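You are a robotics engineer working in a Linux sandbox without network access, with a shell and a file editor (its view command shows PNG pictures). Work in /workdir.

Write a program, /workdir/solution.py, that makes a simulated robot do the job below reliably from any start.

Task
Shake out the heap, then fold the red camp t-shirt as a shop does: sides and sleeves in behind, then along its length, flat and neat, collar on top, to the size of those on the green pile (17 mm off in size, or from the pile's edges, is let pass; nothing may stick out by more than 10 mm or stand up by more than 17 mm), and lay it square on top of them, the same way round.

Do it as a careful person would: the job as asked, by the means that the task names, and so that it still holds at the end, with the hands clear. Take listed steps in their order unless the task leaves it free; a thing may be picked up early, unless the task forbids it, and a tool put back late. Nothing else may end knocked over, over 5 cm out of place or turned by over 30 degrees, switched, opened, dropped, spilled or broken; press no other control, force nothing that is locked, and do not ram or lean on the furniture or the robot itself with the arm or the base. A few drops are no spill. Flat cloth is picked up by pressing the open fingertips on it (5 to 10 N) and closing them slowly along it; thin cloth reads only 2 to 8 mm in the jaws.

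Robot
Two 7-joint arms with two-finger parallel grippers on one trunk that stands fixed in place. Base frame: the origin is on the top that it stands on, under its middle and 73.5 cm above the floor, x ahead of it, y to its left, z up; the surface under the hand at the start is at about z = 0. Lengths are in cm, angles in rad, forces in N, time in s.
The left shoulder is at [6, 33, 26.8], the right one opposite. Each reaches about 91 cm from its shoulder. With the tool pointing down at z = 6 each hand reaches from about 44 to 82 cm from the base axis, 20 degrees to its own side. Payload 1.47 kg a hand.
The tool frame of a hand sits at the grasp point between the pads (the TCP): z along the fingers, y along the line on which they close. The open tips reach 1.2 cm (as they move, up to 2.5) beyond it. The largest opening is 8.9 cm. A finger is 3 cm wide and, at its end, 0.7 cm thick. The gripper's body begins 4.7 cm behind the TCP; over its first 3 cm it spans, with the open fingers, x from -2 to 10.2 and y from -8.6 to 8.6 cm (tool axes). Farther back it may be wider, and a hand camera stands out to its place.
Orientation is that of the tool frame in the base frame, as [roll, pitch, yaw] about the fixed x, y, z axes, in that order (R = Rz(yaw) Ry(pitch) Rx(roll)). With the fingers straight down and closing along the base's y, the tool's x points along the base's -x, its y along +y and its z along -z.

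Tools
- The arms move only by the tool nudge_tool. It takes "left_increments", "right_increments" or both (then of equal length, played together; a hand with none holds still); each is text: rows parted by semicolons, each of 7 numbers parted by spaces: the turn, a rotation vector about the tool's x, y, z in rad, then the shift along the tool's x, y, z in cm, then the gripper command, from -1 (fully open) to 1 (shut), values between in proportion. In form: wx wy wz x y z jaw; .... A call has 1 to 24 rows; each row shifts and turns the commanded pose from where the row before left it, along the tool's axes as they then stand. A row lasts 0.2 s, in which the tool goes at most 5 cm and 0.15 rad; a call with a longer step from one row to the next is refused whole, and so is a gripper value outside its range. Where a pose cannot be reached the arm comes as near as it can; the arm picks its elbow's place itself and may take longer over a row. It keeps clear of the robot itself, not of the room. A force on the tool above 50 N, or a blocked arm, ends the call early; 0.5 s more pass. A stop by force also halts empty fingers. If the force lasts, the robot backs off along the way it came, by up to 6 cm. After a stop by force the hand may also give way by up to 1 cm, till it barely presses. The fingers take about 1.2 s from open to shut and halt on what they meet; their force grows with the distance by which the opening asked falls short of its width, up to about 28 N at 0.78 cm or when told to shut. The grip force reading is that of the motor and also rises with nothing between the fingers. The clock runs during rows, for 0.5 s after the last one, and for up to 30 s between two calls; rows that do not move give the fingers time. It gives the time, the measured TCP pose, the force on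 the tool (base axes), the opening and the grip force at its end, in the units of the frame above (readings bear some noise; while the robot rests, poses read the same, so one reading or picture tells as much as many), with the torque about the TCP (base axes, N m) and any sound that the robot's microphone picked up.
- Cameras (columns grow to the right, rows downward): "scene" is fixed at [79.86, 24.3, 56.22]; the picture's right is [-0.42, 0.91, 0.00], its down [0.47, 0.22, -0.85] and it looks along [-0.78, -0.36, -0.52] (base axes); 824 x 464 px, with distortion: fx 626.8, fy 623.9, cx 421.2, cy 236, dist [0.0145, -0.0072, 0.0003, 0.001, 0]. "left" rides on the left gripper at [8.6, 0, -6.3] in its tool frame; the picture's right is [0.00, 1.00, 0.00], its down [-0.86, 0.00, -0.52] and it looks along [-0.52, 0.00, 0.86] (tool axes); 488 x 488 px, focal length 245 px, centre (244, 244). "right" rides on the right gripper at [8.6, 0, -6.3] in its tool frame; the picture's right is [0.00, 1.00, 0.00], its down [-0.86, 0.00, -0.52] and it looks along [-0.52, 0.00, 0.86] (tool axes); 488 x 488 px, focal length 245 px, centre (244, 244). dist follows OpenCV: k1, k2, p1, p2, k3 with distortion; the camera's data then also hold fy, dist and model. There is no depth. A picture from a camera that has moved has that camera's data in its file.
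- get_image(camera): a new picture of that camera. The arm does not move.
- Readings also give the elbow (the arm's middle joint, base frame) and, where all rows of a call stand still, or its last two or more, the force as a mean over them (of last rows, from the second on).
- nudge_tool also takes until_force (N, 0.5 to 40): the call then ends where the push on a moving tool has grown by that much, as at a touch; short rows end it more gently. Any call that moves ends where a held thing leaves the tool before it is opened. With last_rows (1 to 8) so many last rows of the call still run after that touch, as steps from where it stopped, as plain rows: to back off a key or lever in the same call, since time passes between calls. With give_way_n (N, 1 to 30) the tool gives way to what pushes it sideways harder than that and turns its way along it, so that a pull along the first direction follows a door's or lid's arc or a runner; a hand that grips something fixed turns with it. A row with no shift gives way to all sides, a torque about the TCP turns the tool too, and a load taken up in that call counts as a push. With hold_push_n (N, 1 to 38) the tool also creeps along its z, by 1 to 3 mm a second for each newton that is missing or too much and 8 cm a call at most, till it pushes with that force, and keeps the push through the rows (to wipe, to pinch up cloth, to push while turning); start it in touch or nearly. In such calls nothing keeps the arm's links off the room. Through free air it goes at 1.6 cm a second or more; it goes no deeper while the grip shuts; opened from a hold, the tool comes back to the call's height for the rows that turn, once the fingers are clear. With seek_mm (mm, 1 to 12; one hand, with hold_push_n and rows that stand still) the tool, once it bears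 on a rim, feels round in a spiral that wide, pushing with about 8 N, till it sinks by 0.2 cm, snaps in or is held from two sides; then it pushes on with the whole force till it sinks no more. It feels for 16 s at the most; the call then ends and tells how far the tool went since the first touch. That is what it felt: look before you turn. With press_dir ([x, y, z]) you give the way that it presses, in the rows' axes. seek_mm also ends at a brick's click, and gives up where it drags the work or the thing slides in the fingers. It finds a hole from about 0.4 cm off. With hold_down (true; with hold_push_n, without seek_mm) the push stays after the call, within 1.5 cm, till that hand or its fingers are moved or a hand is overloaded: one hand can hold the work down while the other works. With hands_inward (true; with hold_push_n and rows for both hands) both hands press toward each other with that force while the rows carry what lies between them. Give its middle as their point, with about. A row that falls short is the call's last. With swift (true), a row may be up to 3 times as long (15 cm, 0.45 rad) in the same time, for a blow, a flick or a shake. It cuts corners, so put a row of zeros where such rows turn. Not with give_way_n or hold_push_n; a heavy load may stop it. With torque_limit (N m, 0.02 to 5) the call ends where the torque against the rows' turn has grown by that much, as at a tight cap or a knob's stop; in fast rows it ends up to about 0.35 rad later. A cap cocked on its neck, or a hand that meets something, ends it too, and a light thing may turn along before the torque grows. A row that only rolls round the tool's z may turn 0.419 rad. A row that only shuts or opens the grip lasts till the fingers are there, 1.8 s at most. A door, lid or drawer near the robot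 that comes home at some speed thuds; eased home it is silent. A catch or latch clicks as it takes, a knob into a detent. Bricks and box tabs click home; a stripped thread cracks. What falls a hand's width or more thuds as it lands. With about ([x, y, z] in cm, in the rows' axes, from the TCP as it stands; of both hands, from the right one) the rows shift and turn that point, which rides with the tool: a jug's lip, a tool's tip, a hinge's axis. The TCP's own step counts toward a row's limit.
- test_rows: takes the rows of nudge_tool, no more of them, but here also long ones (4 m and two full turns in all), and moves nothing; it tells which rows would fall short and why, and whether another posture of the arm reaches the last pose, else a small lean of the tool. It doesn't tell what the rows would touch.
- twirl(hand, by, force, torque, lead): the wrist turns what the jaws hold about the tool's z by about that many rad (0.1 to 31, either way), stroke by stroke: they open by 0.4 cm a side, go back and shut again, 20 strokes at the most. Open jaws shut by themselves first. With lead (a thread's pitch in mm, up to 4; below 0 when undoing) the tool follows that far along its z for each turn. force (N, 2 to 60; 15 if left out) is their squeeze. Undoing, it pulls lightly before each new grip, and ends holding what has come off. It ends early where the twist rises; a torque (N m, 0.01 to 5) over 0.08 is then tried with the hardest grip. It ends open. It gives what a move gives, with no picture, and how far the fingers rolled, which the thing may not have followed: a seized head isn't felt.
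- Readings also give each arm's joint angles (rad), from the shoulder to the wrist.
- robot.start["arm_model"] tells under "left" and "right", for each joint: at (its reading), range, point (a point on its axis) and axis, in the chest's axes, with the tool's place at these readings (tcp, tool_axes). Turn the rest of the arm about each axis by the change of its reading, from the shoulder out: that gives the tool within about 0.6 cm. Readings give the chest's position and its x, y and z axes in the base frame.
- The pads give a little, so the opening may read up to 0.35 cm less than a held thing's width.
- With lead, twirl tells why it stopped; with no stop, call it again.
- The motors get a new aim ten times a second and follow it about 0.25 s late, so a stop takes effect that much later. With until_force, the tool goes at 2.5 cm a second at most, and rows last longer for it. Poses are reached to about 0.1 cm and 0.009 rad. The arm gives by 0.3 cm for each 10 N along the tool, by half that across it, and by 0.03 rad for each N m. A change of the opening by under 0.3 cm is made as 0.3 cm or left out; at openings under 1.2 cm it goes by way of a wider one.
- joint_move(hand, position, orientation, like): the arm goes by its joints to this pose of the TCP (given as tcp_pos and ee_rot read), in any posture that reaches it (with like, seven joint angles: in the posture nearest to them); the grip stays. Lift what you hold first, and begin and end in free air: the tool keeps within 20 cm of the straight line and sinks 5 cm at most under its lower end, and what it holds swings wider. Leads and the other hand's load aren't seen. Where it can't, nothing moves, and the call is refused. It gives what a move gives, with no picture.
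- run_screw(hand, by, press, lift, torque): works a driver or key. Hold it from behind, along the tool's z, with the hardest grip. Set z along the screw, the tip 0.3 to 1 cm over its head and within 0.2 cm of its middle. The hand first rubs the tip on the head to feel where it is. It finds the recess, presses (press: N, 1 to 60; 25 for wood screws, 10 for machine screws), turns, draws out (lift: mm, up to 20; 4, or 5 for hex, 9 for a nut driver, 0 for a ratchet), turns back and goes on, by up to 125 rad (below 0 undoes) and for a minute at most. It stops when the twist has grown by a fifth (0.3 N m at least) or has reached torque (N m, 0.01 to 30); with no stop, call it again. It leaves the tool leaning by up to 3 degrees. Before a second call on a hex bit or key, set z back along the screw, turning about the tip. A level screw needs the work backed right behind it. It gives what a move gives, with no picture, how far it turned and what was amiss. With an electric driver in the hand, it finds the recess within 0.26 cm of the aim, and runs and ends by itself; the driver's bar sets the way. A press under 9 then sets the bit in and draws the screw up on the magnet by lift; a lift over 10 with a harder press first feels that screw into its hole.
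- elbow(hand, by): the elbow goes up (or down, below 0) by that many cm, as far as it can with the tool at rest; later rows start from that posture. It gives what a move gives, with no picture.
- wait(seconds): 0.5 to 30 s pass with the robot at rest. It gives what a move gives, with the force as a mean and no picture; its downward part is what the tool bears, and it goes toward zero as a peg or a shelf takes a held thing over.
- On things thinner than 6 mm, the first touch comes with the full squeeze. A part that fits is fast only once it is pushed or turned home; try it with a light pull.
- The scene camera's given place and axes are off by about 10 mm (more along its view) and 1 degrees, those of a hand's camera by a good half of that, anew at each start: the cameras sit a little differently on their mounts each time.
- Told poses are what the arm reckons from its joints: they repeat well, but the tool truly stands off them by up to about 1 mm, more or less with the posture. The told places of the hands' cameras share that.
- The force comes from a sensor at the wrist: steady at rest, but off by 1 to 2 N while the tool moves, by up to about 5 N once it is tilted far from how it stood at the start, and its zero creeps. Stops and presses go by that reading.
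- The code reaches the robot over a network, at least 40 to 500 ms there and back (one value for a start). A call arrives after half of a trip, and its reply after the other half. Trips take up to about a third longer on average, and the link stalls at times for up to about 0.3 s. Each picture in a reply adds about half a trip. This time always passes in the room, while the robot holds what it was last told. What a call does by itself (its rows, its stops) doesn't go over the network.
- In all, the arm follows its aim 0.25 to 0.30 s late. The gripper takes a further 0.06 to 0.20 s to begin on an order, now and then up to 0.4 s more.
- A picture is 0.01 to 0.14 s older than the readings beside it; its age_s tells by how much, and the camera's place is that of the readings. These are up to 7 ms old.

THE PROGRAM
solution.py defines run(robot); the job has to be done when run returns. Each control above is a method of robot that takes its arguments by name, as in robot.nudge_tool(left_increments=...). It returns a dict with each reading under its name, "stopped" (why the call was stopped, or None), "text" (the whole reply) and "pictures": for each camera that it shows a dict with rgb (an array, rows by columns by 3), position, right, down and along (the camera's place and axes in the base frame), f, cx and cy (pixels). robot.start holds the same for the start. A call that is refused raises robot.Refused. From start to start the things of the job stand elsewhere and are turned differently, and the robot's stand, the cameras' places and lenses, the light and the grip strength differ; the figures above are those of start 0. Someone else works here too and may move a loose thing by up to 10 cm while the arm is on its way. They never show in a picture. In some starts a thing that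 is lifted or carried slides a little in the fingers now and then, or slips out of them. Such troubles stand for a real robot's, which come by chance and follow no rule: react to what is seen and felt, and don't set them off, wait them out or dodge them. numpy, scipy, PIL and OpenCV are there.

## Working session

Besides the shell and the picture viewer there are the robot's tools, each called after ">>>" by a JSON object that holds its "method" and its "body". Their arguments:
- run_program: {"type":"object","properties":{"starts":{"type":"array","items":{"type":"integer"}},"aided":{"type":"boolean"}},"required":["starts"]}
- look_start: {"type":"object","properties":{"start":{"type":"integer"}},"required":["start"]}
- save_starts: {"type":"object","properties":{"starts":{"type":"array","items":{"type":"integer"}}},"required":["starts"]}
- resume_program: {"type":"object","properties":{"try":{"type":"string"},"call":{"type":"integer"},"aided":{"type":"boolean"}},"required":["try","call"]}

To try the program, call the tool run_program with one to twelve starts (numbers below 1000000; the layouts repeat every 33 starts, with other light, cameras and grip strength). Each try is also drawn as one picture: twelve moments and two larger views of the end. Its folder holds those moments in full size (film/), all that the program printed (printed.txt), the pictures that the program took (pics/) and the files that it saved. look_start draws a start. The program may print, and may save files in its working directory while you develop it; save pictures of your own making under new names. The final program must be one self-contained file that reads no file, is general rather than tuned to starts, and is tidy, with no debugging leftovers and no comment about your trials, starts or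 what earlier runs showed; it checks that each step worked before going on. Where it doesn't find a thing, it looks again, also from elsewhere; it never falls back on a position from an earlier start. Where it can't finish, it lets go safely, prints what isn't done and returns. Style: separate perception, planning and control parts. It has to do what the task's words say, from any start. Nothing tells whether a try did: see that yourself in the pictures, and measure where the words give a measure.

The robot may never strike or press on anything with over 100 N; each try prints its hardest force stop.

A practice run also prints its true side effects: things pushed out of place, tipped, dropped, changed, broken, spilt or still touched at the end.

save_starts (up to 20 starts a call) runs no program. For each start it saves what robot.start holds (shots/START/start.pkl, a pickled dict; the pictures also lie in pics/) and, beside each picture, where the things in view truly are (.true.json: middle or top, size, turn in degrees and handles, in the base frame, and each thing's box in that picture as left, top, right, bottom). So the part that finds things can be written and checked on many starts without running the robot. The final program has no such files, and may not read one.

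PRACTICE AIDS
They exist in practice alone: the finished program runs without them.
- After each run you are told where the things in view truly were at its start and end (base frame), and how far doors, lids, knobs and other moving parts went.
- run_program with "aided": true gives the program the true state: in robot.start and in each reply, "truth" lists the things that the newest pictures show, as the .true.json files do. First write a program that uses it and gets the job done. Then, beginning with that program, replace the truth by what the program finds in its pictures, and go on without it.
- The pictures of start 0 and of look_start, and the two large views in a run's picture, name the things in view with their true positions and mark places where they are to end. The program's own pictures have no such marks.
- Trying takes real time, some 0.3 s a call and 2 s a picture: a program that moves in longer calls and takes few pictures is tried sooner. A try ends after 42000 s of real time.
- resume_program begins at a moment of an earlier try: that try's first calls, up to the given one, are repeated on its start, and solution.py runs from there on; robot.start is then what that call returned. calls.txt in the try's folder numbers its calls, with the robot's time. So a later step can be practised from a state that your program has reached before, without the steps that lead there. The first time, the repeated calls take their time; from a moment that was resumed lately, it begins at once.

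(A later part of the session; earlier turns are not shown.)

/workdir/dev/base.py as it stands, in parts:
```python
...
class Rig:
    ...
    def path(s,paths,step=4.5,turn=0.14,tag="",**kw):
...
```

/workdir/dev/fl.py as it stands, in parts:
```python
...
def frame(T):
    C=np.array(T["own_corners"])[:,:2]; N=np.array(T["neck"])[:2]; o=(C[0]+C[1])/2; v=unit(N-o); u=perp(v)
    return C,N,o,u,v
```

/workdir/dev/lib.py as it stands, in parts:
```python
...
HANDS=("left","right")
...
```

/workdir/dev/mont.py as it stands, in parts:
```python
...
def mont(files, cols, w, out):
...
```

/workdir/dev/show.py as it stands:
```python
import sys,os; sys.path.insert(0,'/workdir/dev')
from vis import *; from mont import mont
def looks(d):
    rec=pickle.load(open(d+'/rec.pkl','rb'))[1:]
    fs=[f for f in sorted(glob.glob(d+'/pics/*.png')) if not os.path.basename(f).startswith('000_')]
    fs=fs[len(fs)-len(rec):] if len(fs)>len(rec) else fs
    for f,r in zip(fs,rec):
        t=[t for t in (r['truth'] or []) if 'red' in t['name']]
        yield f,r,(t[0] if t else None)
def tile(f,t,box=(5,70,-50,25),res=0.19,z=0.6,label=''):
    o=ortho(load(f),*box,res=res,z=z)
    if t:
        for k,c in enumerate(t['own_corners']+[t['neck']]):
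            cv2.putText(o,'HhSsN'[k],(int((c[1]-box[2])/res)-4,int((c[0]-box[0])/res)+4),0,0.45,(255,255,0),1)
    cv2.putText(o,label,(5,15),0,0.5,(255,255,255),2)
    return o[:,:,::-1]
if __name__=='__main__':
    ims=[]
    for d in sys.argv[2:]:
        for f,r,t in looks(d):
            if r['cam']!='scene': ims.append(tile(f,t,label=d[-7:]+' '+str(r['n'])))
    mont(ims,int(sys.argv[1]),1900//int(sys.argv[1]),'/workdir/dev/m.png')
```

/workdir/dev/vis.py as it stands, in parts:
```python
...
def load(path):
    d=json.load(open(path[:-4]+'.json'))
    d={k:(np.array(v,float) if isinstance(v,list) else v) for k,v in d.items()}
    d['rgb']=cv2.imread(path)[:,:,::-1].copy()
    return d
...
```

View /workdir/dev/m.png

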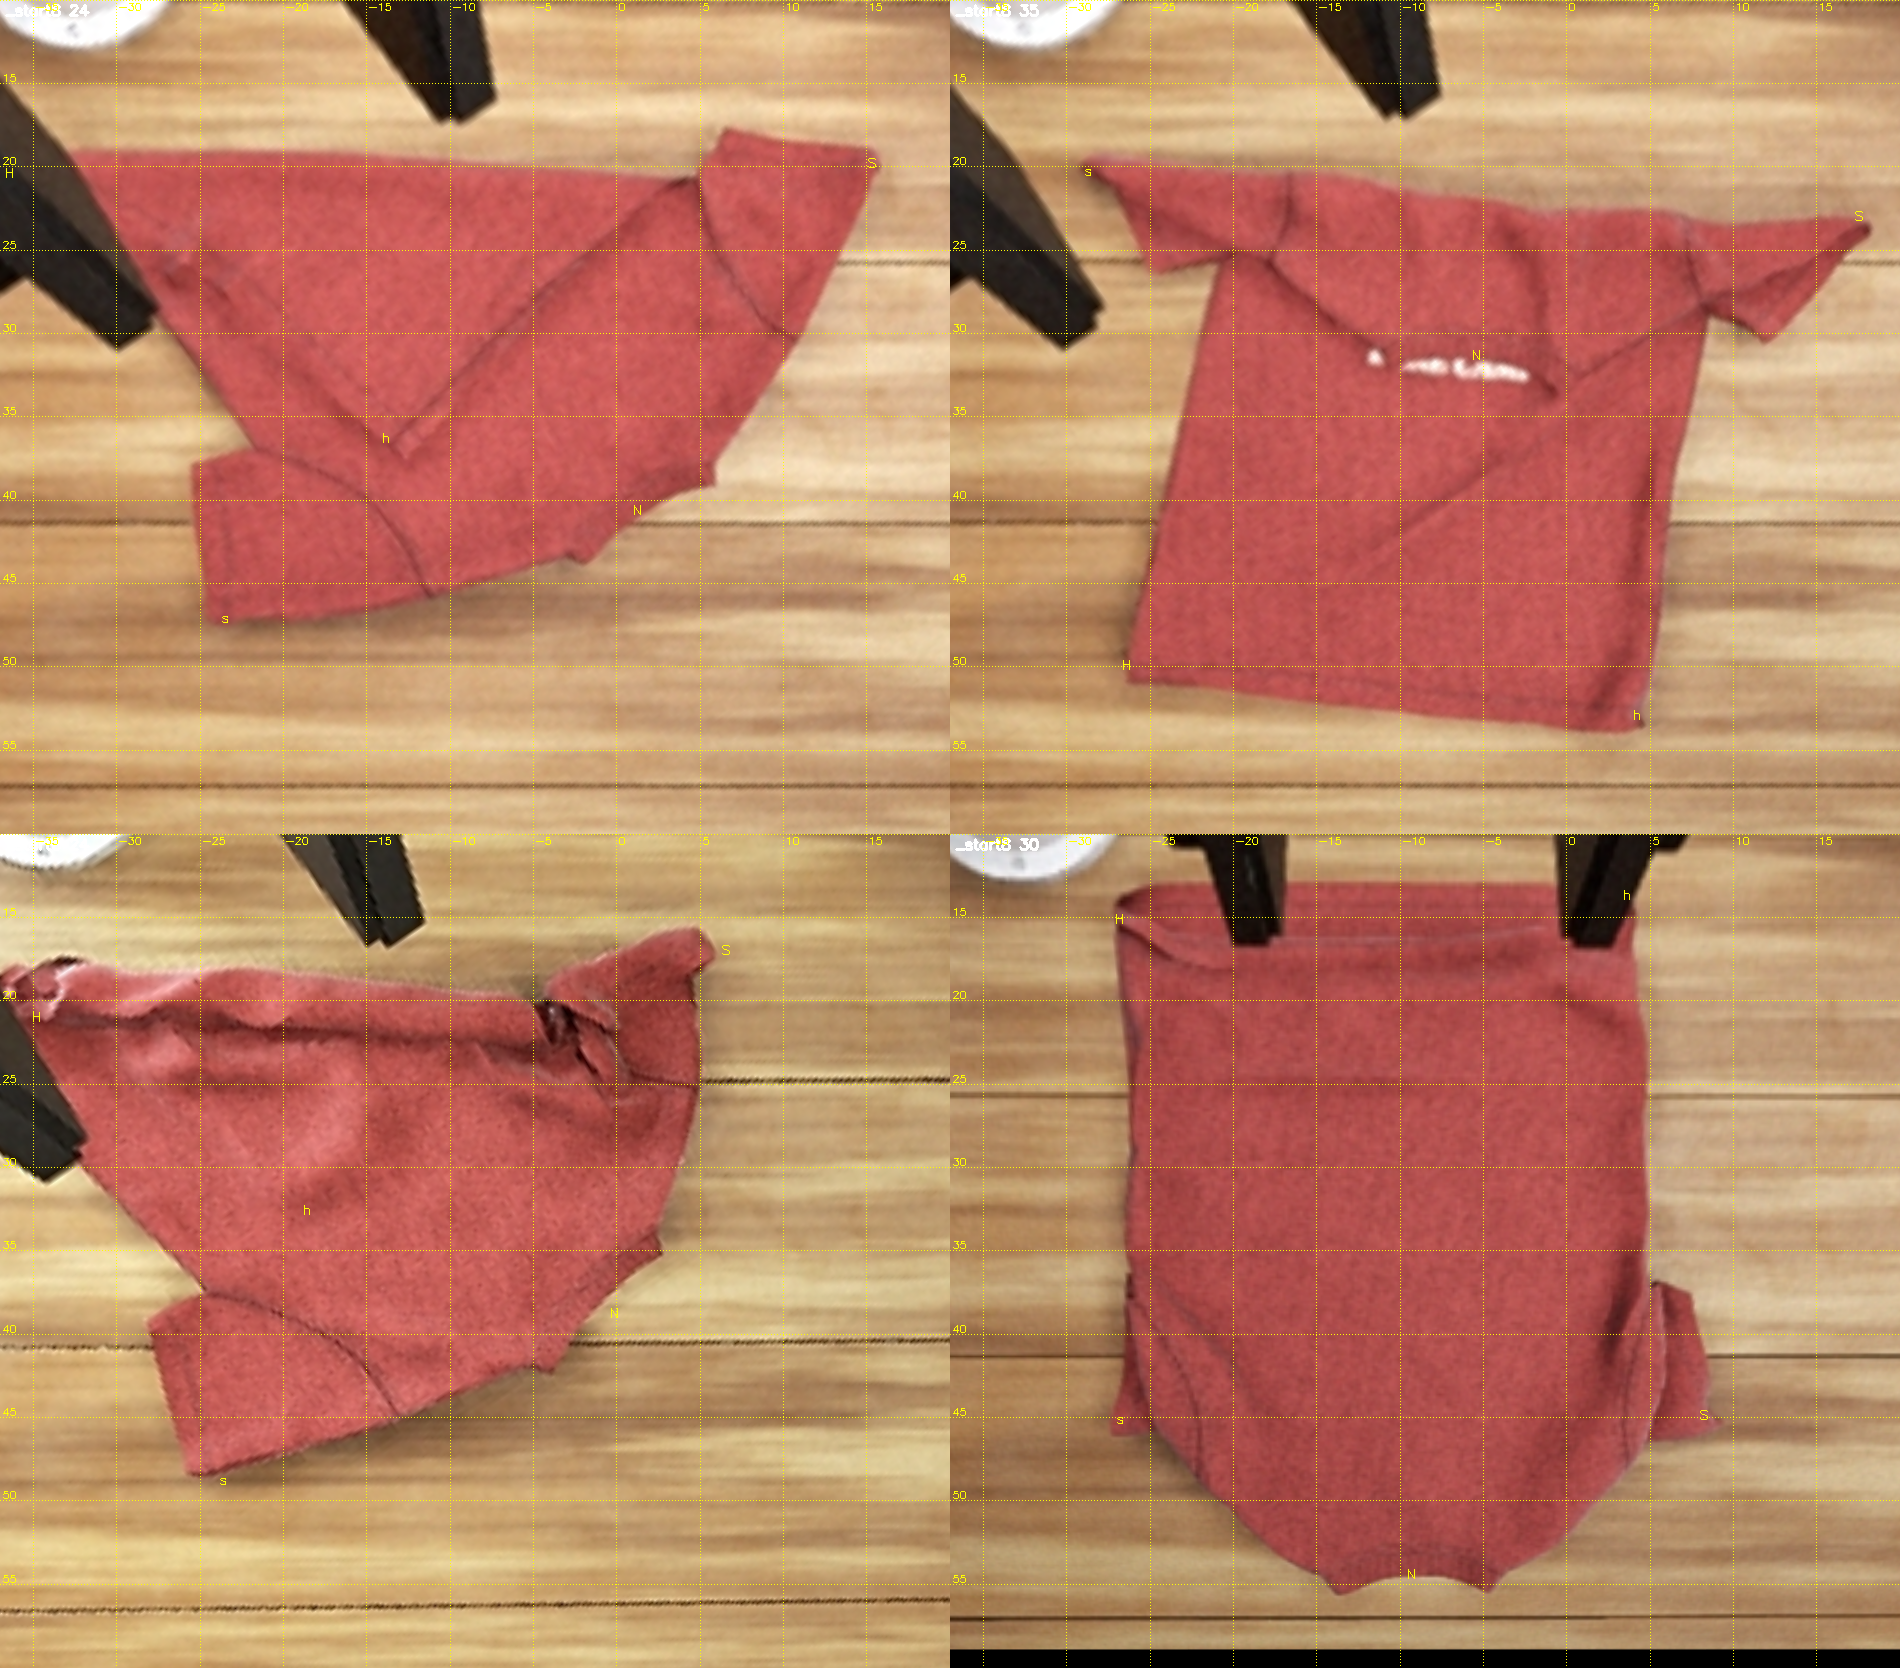

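```bash
mkdir -p /workdir/src; cd /workdir; cat > src/a_head.py <<'E'
"""Shake out the red t-shirt, fold it as a shop does and lay it on the green pile.

Lengths are in cm and angles in rad, in the robot's base frame. The file has four parts:
perception (pictures to maps and poses), planning (where to grip and which way to go),
control (hand motions) and the job, which ties them together and checks every step.
"""
import math
from dataclasses import dataclass, replace

import cv2
import numpy as np
from scipy import ndimage
from scipy.optimize import least_squares, minimize
from scipy.spatial.transform import Rotation

LEFT, RIGHT = HANDS = ("left", "right")
SIDE = {LEFT: 1, RIGHT: -1}
SHOULDER = {LEFT: np.array([6.0, 33.0]), RIGHT: np.array([6.0, -33.0])}
rad = math.radians


def unit(v):
    return np.asarray(v, float) / (np.linalg.norm(v) + 1e-9)


def perp(v):
    return np.array([-v[1], v[0]])


def heading(v):
    return math.atan2(v[1], v[0])


def direction(angle):
    return np.array([math.cos(angle), math.sin(angle)])


def near_angle(angle, reference, period):
    return angle + period * round((reference - angle) / period)


def other(hand):
    return LEFT if hand == RIGHT else RIGHT


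E
cat > src/b_maps.py <<'E'
# ---------------------------------------------------------------- perception: maps

CELL = 0.2
ORIGIN = np.array([-6.0, -76.0])
MAP_SHAPE = (450, 760)
GRID = ORIGIN + CELL * np.moveaxis(np.indices(MAP_SHAPE), 0, -1)
CLEAR_ROWS = 282  # below this row a hand camera sees its own fingers


def to_cell(xy):
    """Column and row of a place on the map."""
    return ((np.asarray(xy) - ORIGIN) / CELL)[..., ::-1]


def to_place(cell):
    return np.asarray(cell, float)[..., ::-1] * CELL + ORIGIN


def sample(image, xy, outside=0.0):
    cell = to_cell(xy)
    return ndimage.map_coordinates(image, [cell[..., 1], cell[..., 0]], output=float, order=1, cval=outside)


def blur(image, cm):
    return cv2.GaussianBlur(image.astype(np.float32), (0, 0), cm / CELL)


def disc(cm):
    size = 2 * round(cm / CELL) + 1
    return cv2.getStructuringElement(cv2.MORPH_ELLIPSE, (size, size))


def grow(mask, cm):
    return cv2.dilate(mask.astype(np.uint8), disc(cm)) > 0


def shrink(mask, cm):
    return cv2.erode(mask.astype(np.uint8), disc(cm)) > 0


def largest_patch(mask):
    count, labels, stats, _ = cv2.connectedComponentsWithStats(mask.astype(np.uint8))
    return labels == 1 + np.argmax(stats[1:, cv2.CC_STAT_AREA]) if count > 1 else mask


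def area(mask):
    return float(np.count_nonzero(mask)) * CELL ** 2


def outline(mask):
    contours, _ = cv2.findContours(mask.astype(np.uint8), cv2.RETR_EXTERNAL, cv2.CHAIN_APPROX_NONE)
    return to_place(max(contours, key=len)[:, 0])


class View:
    """A hand camera's picture; mount is the camera's turn and shift from its told place."""

    def __init__(self, hand, picture, mount):
        self.hand, self.picture, self.rgb = hand, picture, np.asarray(picture["rgb"])
        told = np.array([picture["right"], picture["down"], picture["along"]], float).T
        self.axes = told @ Rotation.from_rotvec(mount[:3]).as_matrix()
        self.eye = np.array(picture["position"], float) + told @ mount[3:]
        self.centre = np.array([picture["cx"], picture["cy"]]) - 0.5
        self.focal = picture["f"]

    def pixel(self, xy, z):
        local = (xy - self.eye[:2]) @ self.axes[:2] + (z - self.eye[2]) * self.axes[2]
        return self.centre + self.focal * local[..., :2] / np.maximum(local[..., 2:], 1e-3)

    def place(self, pixel, z):
        ray = (pixel - self.centre) / self.focal @ self.axes[:, :2].T + self.axes[:, 2]
        return self.eye[:2] + ray[..., :2] * (z - self.eye[2]) / ray[..., 2:]

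    def from_above(self, image, z):
        """The image as a map of the plane at height z, and where that plane is in sight."""
        pixel = self.pixel(GRID, z).astype(np.float32)
        seen = (pixel > 1).all(-1) & (pixel < [image.shape[1] - 2, CLEAR_ROWS]).all(-1)
        pixel = np.clip(pixel, -5, 5000)
        return cv2.remap(image, pixel, None, cv2.INTER_LINEAR, borderMode=cv2.BORDER_REPLICATE), seen

    def log_colour(self):
        return np.log(cv2.GaussianBlur(self.rgb.astype(np.float32), (0, 0), 0.6) + 6)

    def tint(self):
        """Positive on red and negative on green; wood, greys and shadows lie near zero."""
        colour = self.log_colour()
        tint = colour[..., 0] + colour[..., 2] - 2 * colour[..., 1]
        return tint - np.median(tint[:CLEAR_ROWS])

    def grain(self):
        """The fine texture of the table's plane with even contrast, and where it is seen."""
        grey, seen = self.from_above(self.log_colour()[..., :2].mean(-1), 0.0)
        fine = blur(grey, 0.2) - blur(grey, 1.0)
        return fine / np.sqrt(blur(fine ** 2, 2.0) + 2e-5), seen


def grain_matches(first, second, reach):
    """Places at which two grain maps show the same wood: both places and a weight matrix."""
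    (a, seen_a), (b, seen_b) = first, second
    half, search = 20, round(reach / CELL)
    room = half + search
    usable = ndimage.minimum_filter(seen_a & seen_b, 2 * room + 1, mode="constant")
    for row, col in np.argwhere(usable[::half, ::half]) * half:
        score = cv2.matchTemplate(b[row - room:row + room + 1, col - room:col + room + 1],
                                  a[row - half:row + half + 1, col - half:col + half + 1], cv2.TM_CCOEFF_NORMED)
        i, j = np.unravel_index(np.argmax(score), score.shape)
        if score[i, j] < 0.7 or not (0 < i < 2 * search and 0 < j < 2 * search):
            continue
        s = score[i - 1:i + 2, j - 1:j + 2]
        mixed = (s[0, 2] + s[2, 0] - s[0, 0] - s[2, 2]) / 4
        sharpness = np.array([[2 * s[1, 1] - s[0, 1] - s[2, 1], mixed], [mixed, 2 * s[1, 1] - s[1, 0] - s[1, 2]]])
        values, vectors = np.linalg.eigh(sharpness)
        if values[0] > 1e-3:
            peak = np.linalg.solve(sharpness, [(s[2, 1] - s[0, 1]) / 2, (s[1, 2] - s[1, 0]) / 2])
            place = GRID[row, col]
            yield place, place + CELL * (np.array([i, j]) - search + np.clip(peak, -1, 1)), \
                vectors * np.sqrt(np.minimum(values / 0.1, 1)) @ vectors.T


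def calibrate(pictures):
    """The mounts of both hand cameras that make the table's grain agree in all (hand, picture)."""
    spread = np.tile([0.012] * 3 + [0.6] * 3, 2)
    guess = np.zeros(12)

    def mounts_of(x):
        return dict(zip(HANDS, (x * spread).reshape(2, 6)))

    def views_of(x):
        return [View(hand, picture, mounts_of(x)[hand]) for hand, picture in pictures]

    for reach in (3.0, 1.0):
        views = views_of(guess)
        grains = [view.grain() for view in views]
        links = []
        for i in range(len(views)):
            for j in range(i):
                found = list(grain_matches(grains[i], grains[j], reach))
                if found:
                    a, b, weight = (np.array(column) for column in zip(*found))
                    links.append((i, j, views[i].pixel(a, 0.0), views[j].pixel(b, 0.0), weight))

        def misfit(x):
            now = views_of(x)
            gaps = [np.einsum("nij,nj->ni", weight, now[i].place(a, 0.0) - now[j].place(b, 0.0)).ravel()
                    for i, j, a, b, weight in links]
            return np.concatenate(gaps + [0.1 * x])

        for tolerance in (0.1 * reach, 0.04):
            guess = least_squares(misfit, guess, loss="cauchy", f_scale=tolerance).x
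    return mounts_of(guess)


def find_table(views):
    """Mask of the table top: the rectangle within which views from different places agree."""
    grains = [view.grain() for view in views]
    total, count = np.zeros(MAP_SHAPE), np.zeros(MAP_SHAPE)
    for i, (a, seen_a) in enumerate(grains):
        for b, seen_b in grains[:i]:
            both = seen_a & seen_b
            total += both * blur(a * b, 1.0) / np.sqrt(blur(a * a, 1.0) * blur(b * b, 1.0) + 1e-3)
            count += both
    agreement = total / np.maximum(count, 1)
    vote = np.where(count > 0, np.clip(agreement - 0.42, -0.3, 0.3), -0.01)
    for view in views:
        tint, seen = view.from_above(view.tint(), 3.0)
        for cloth in (tint > 0.5, tint < -0.4):
            vote[grow(largest_patch(shrink(cloth & seen, 1.0)), 4.0) & (vote < 0)] = 0.0
    mean = sum(grain * seen for grain, seen in grains) / np.maximum(sum(seen for _, seen in grains), 1)
    slope_x, slope_y = np.gradient(mean)
    turn = np.angle((((slope_x + 1j * slope_y) ** 2)[agreement > 0.6]).sum()) / 2
    axes = np.array([direction(turn), perp(direction(turn))])
    steps = np.arange(-100, 100, 0.5)
    votes = sample(vote, np.stack(np.meshgrid(steps, steps, indexing="ij"), -1) @ axes)
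    spans = [slice(0, len(steps)), slice(0, len(steps))]
    spans[1] = best_span(np.maximum(votes, -0.02).sum(0))
    for _ in range(3):
        spans[0] = best_span(votes[:, spans[1]].sum(1))
        spans[1] = best_span(votes[spans[0]].sum(0))
    along = GRID @ axes.T
    low, high = np.array([[steps[s.start], steps[s.stop - 1]] for s in spans]).T
    return ((along > low + 0.7) & (along < high - 0.7)).all(-1)


def best_span(values):
    """The slice of values with the greatest sum."""
    sums = np.concatenate([[0], np.cumsum(values)])
    stop = int(np.argmax(sums - np.minimum.accumulate(sums)))
    return slice(int(np.argmin(sums[:stop + 1])), max(stop, 1))


E
cat > dev/tp.py <<'E'
import sys,time; sys.path.insert(0,'/workdir/dev')
from show import *
exec(open('/workdir/src/a_head.py').read()+open('/workdir/src/b_maps.py').read())
ims=[]; out={}
for d in sys.argv[1:]:
    L=[(r['cam'],load(f)) for f,r,t in looks(d)][:8]
    t0=time.time(); M=calibrate(L); t1=time.time()
    V=[View(h,p,M[h]) for h,p in L]; T=find_table(V)
    M2=calibrate([L[i] for i in (0,1,2,3,6,7)])
    e=[np.abs(View(h,p,M2[h]).place(v.pixel(np.array([[40,0],[20,-20],[55,20]]),0),0)-[[40,0],[20,-20],[55,20]]).max().round(2) for (h,p),v in list(zip(L,V))[2:4]]
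    print(d,f'{t1-t0:.1f}s {time.time()-t1:.1f}s',*[np.round(np.r_[np.degrees(M[h][:3]),M[h][3:]],2) for h in HANDS],e)
    acc=0;W=0
    for v in V:
        o,s=v.from_above(v.rgb,0); acc=acc+o*s[...,None].astype(float); W=W+s[...,None]
    im=(acc/np.maximum(W,1)).astype(np.uint8)[:,:,::-1].copy(); im[T^shrink(T,0.3)]=(255,0,0); cv2.putText(im,d[-7:],(200,30),0,0.8,(255,255,255),2); ims.append(im)
    out[d]=(M,T)
pickle.dump(out,open('/workdir/dev/survey.pkl','wb'))
mont(ims,4,475,'/workdir/dev/m.png')
E
python3 dev/tp.py runs/011_start{0,2,3,4,12,14,15,18,20,25,30,31}
```

```text
runs/011_start0 4.1s 2.9s [ 0.8  -0.52  0.89  0.29 -0.19  0.1 ] [-0.45  0.07 -0.1  -0.25  0.28  0.25] [np.float64(0.03), np.float64(0.05)]
runs/011_start2 3.9s 2.8s [ 0.8  -0.34  0.01  0.48  0.07  0.45] [-0.32 -0.19 -0.26  0.1  -0.1   0.3 ] [np.float64(0.02), np.float64(0.02)]
runs/011_start3 3.7s 3.4s [ 0.54 -0.21 -0.33  0.44 -0.96 -1.65] [-0.24  0.28  0.2  -0.06  0.15  0.1 ] [np.float64(0.04), np.float64(0.03)]
runs/011_start4 4.5s 4.6s [ 0.38 -0.25  0.07  0.16 -0.27 -0.49] [ 0.45 -0.13  0.46 -0.37 -0.21  1.22] [np.float64(0.04), np.float64(0.03)]
runs/011_start12 3.8s 3.8s [-0.05 -0.09  0.07  0.05  0.35 -1.15] [-0.43 -0.39  0.19 -0.33  0.12 -0.81] [np.float64(0.02), np.float64(0.04)]
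runs/011_start14 4.5s 3.5s [-0.05 -0.18  0.42 -0.37 -0.12 -0.42] [-0.13 -0.23  0.06  0.11  0.38  0.03] [np.float64(0.05), np.float64(0.02)]
runs/011_start15 3.8s 3.5s [-0.28  0.1   0.4  -0.1  -0.17 -0.31] [ 0.23  0.5  -0.42 -0.1  -0.47  0.74] [np.float64(0.03), np.float64(0.06)]
runs/011_start18 3.2s 3.4s [ 0.42 -0.06 -0.44 -0.03  0.41  0.3 ] [-0.07  0.02  0.02 -0.05 -0.4  -0.09] [np.float64(0.12), np.float64(0.06)]
runs/011_start20 3.7s 3.3s [-0.38  0.44  0.49  0.48  0.12 -0.98] [-0.14 -0.28  0.4  -0.48 -0.14  0.03] [np.float64(0.02), np.float64(0.02)]
runs/011_start25 3.2s 3.4s [-0.39  0.12  0.51 -0.13  0.02  0.2 ] [-0.13  0.35  0.25 -0.4   0.82 -0.23] [np.float64(0.03), np.float64(0.04)]
runs/011_start30 4.7s 4.0s [-0.09  0.11  0.63 -0.16 -0.23  0.23] [ 0.19  0.19  0.04 -0.17  0.5  -0.45] [np.float64(0.14), np.float64(0.02)]
runs/011_start31 4.7s 3.3s [ 0.01 -0.24  0.82  0.07 -0.09 -0.55] [ 0.22 -0.84 -0.82  0.08 -0.14 -0.05] [np.float64(0.06), np.float64(0.08)]
```

View /workdir/dev/m.png

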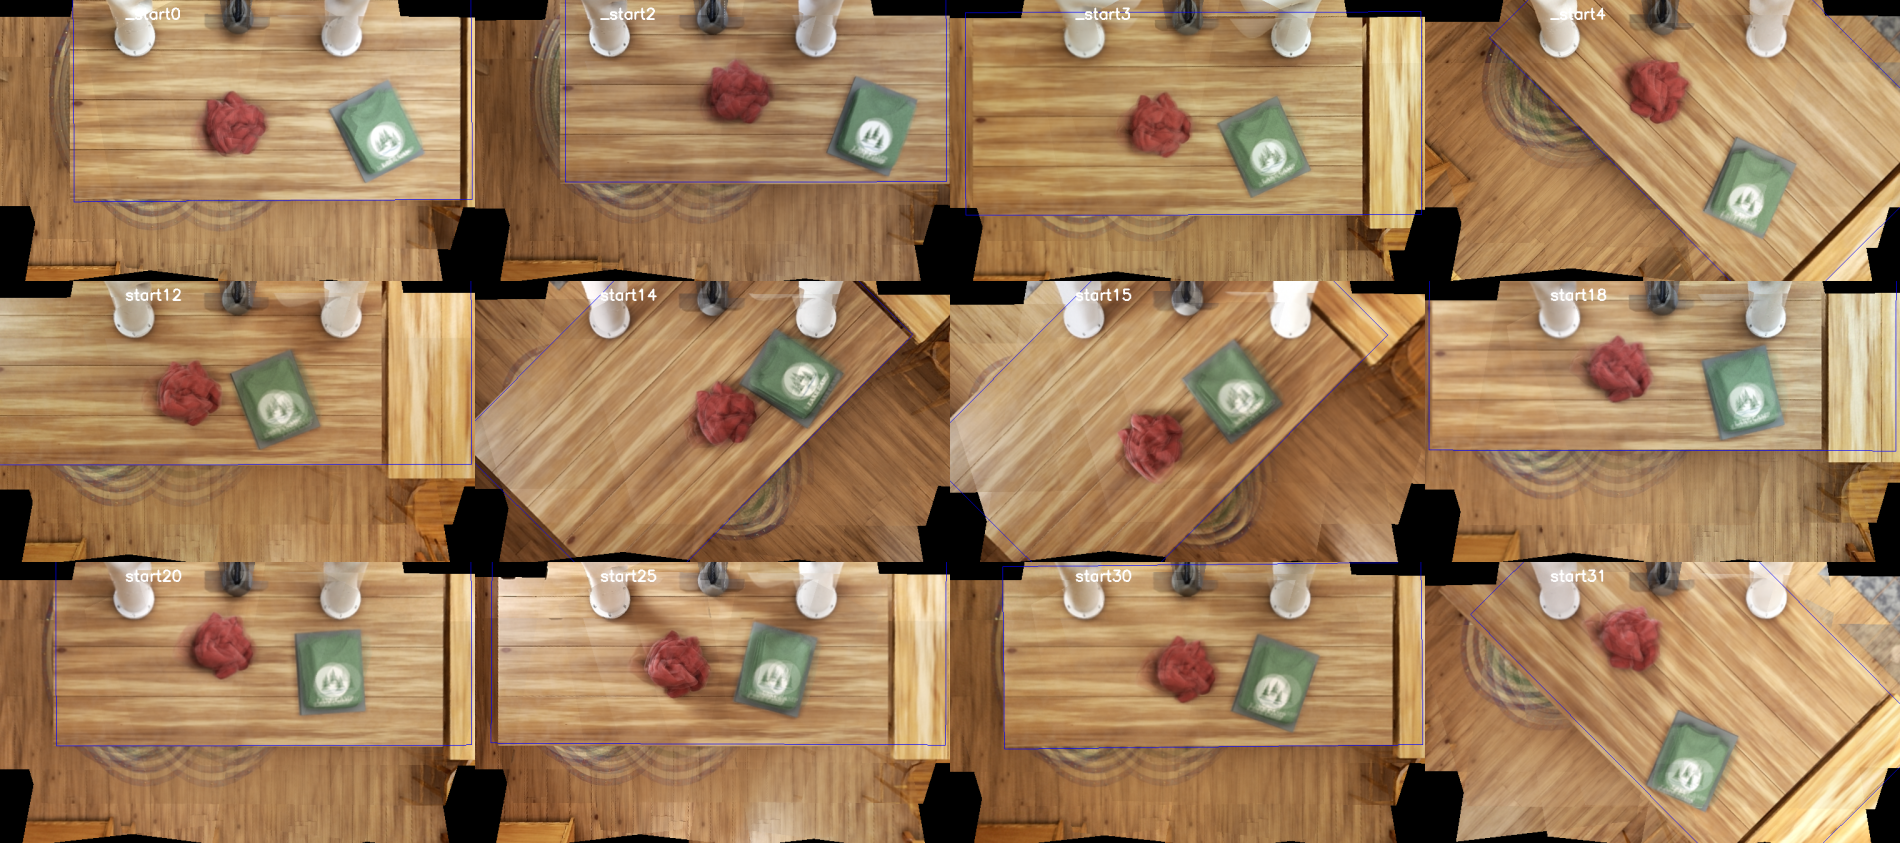

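```bash
cd /workdir; cat > dev/tq.py <<'E'
import sys,time; sys.path.insert(0,'/workdir/dev')
from show import *
exec(open('/workdir/src/a_head.py').read()+open('/workdir/src/b_maps.py').read())
S=pickle.load(open('dev/survey.pkl','rb')); ims=[]
for d in list(S)[:12:2]:
    M,T=S[d]; L=list(looks(d))[:8]
    g=max([t for f,r,_ in L for t in r['truth'] if 'green' in t['name']],key=lambda t:t['centre'][2]); c=np.array(g['centre'][:2]); a=rad(g['yaw'])
    V=[View(r['cam'],load(f),M[r['cam']]) for f,r,t in L]; v=min(V,key=lambda v:np.linalg.norm(v.eye[:2]-c)+0.4*v.eye[2])
    U,W=np.meshgrid(np.arange(-15,15,0.05),np.arange(-15,15,0.05)); P=c+U[...,None]*direction(a)+W[...,None]*direction(a-math.pi/2)
    px=v.pixel(P,4.6).astype(np.float32); im=cv2.remap(v.rgb,px,None,cv2.INTER_CUBIC)[:,:,::-1].copy()
    cv2.rectangle(im,(300-189,300-229),(300+189,300+229),(0,255,255),1); cv2.putText(im,str(np.round(v.eye-[*c,0])),(5,20),0,0.6,(255,255,255),2); ims.append(im)
    t=cv2.remap(v.tint(),px,None,cv2.INTER_LINEAR); print(d,np.percentile(t[100:180,150:450],[5,50,95]).round(2),np.percentile(t[:20],[5,50,95]).round(2))
mont(ims,3,600,'dev/m.png')
E
python3 dev/tq.py
```

```text
runs/011_start0 [-0.36 -0.33 -0.23] [-0.    0.03  0.05]
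runs/011_start3 [-0.37 -0.34 -0.03] [-0.05 -0.    0.04]
runs/011_start12 [-0.37 -0.34 -0.02] [-0.05  0.01  0.06]
runs/011_start15 [-0.37 -0.31 -0.03] [-0.07 -0.04 -0.02]
runs/011_start20 [-0.37 -0.35 -0.14] [-0.02  0.04  0.1 ]
runs/011_start30 [-0.38 -0.36 -0.17] [-0.03  0.01  0.05]
```

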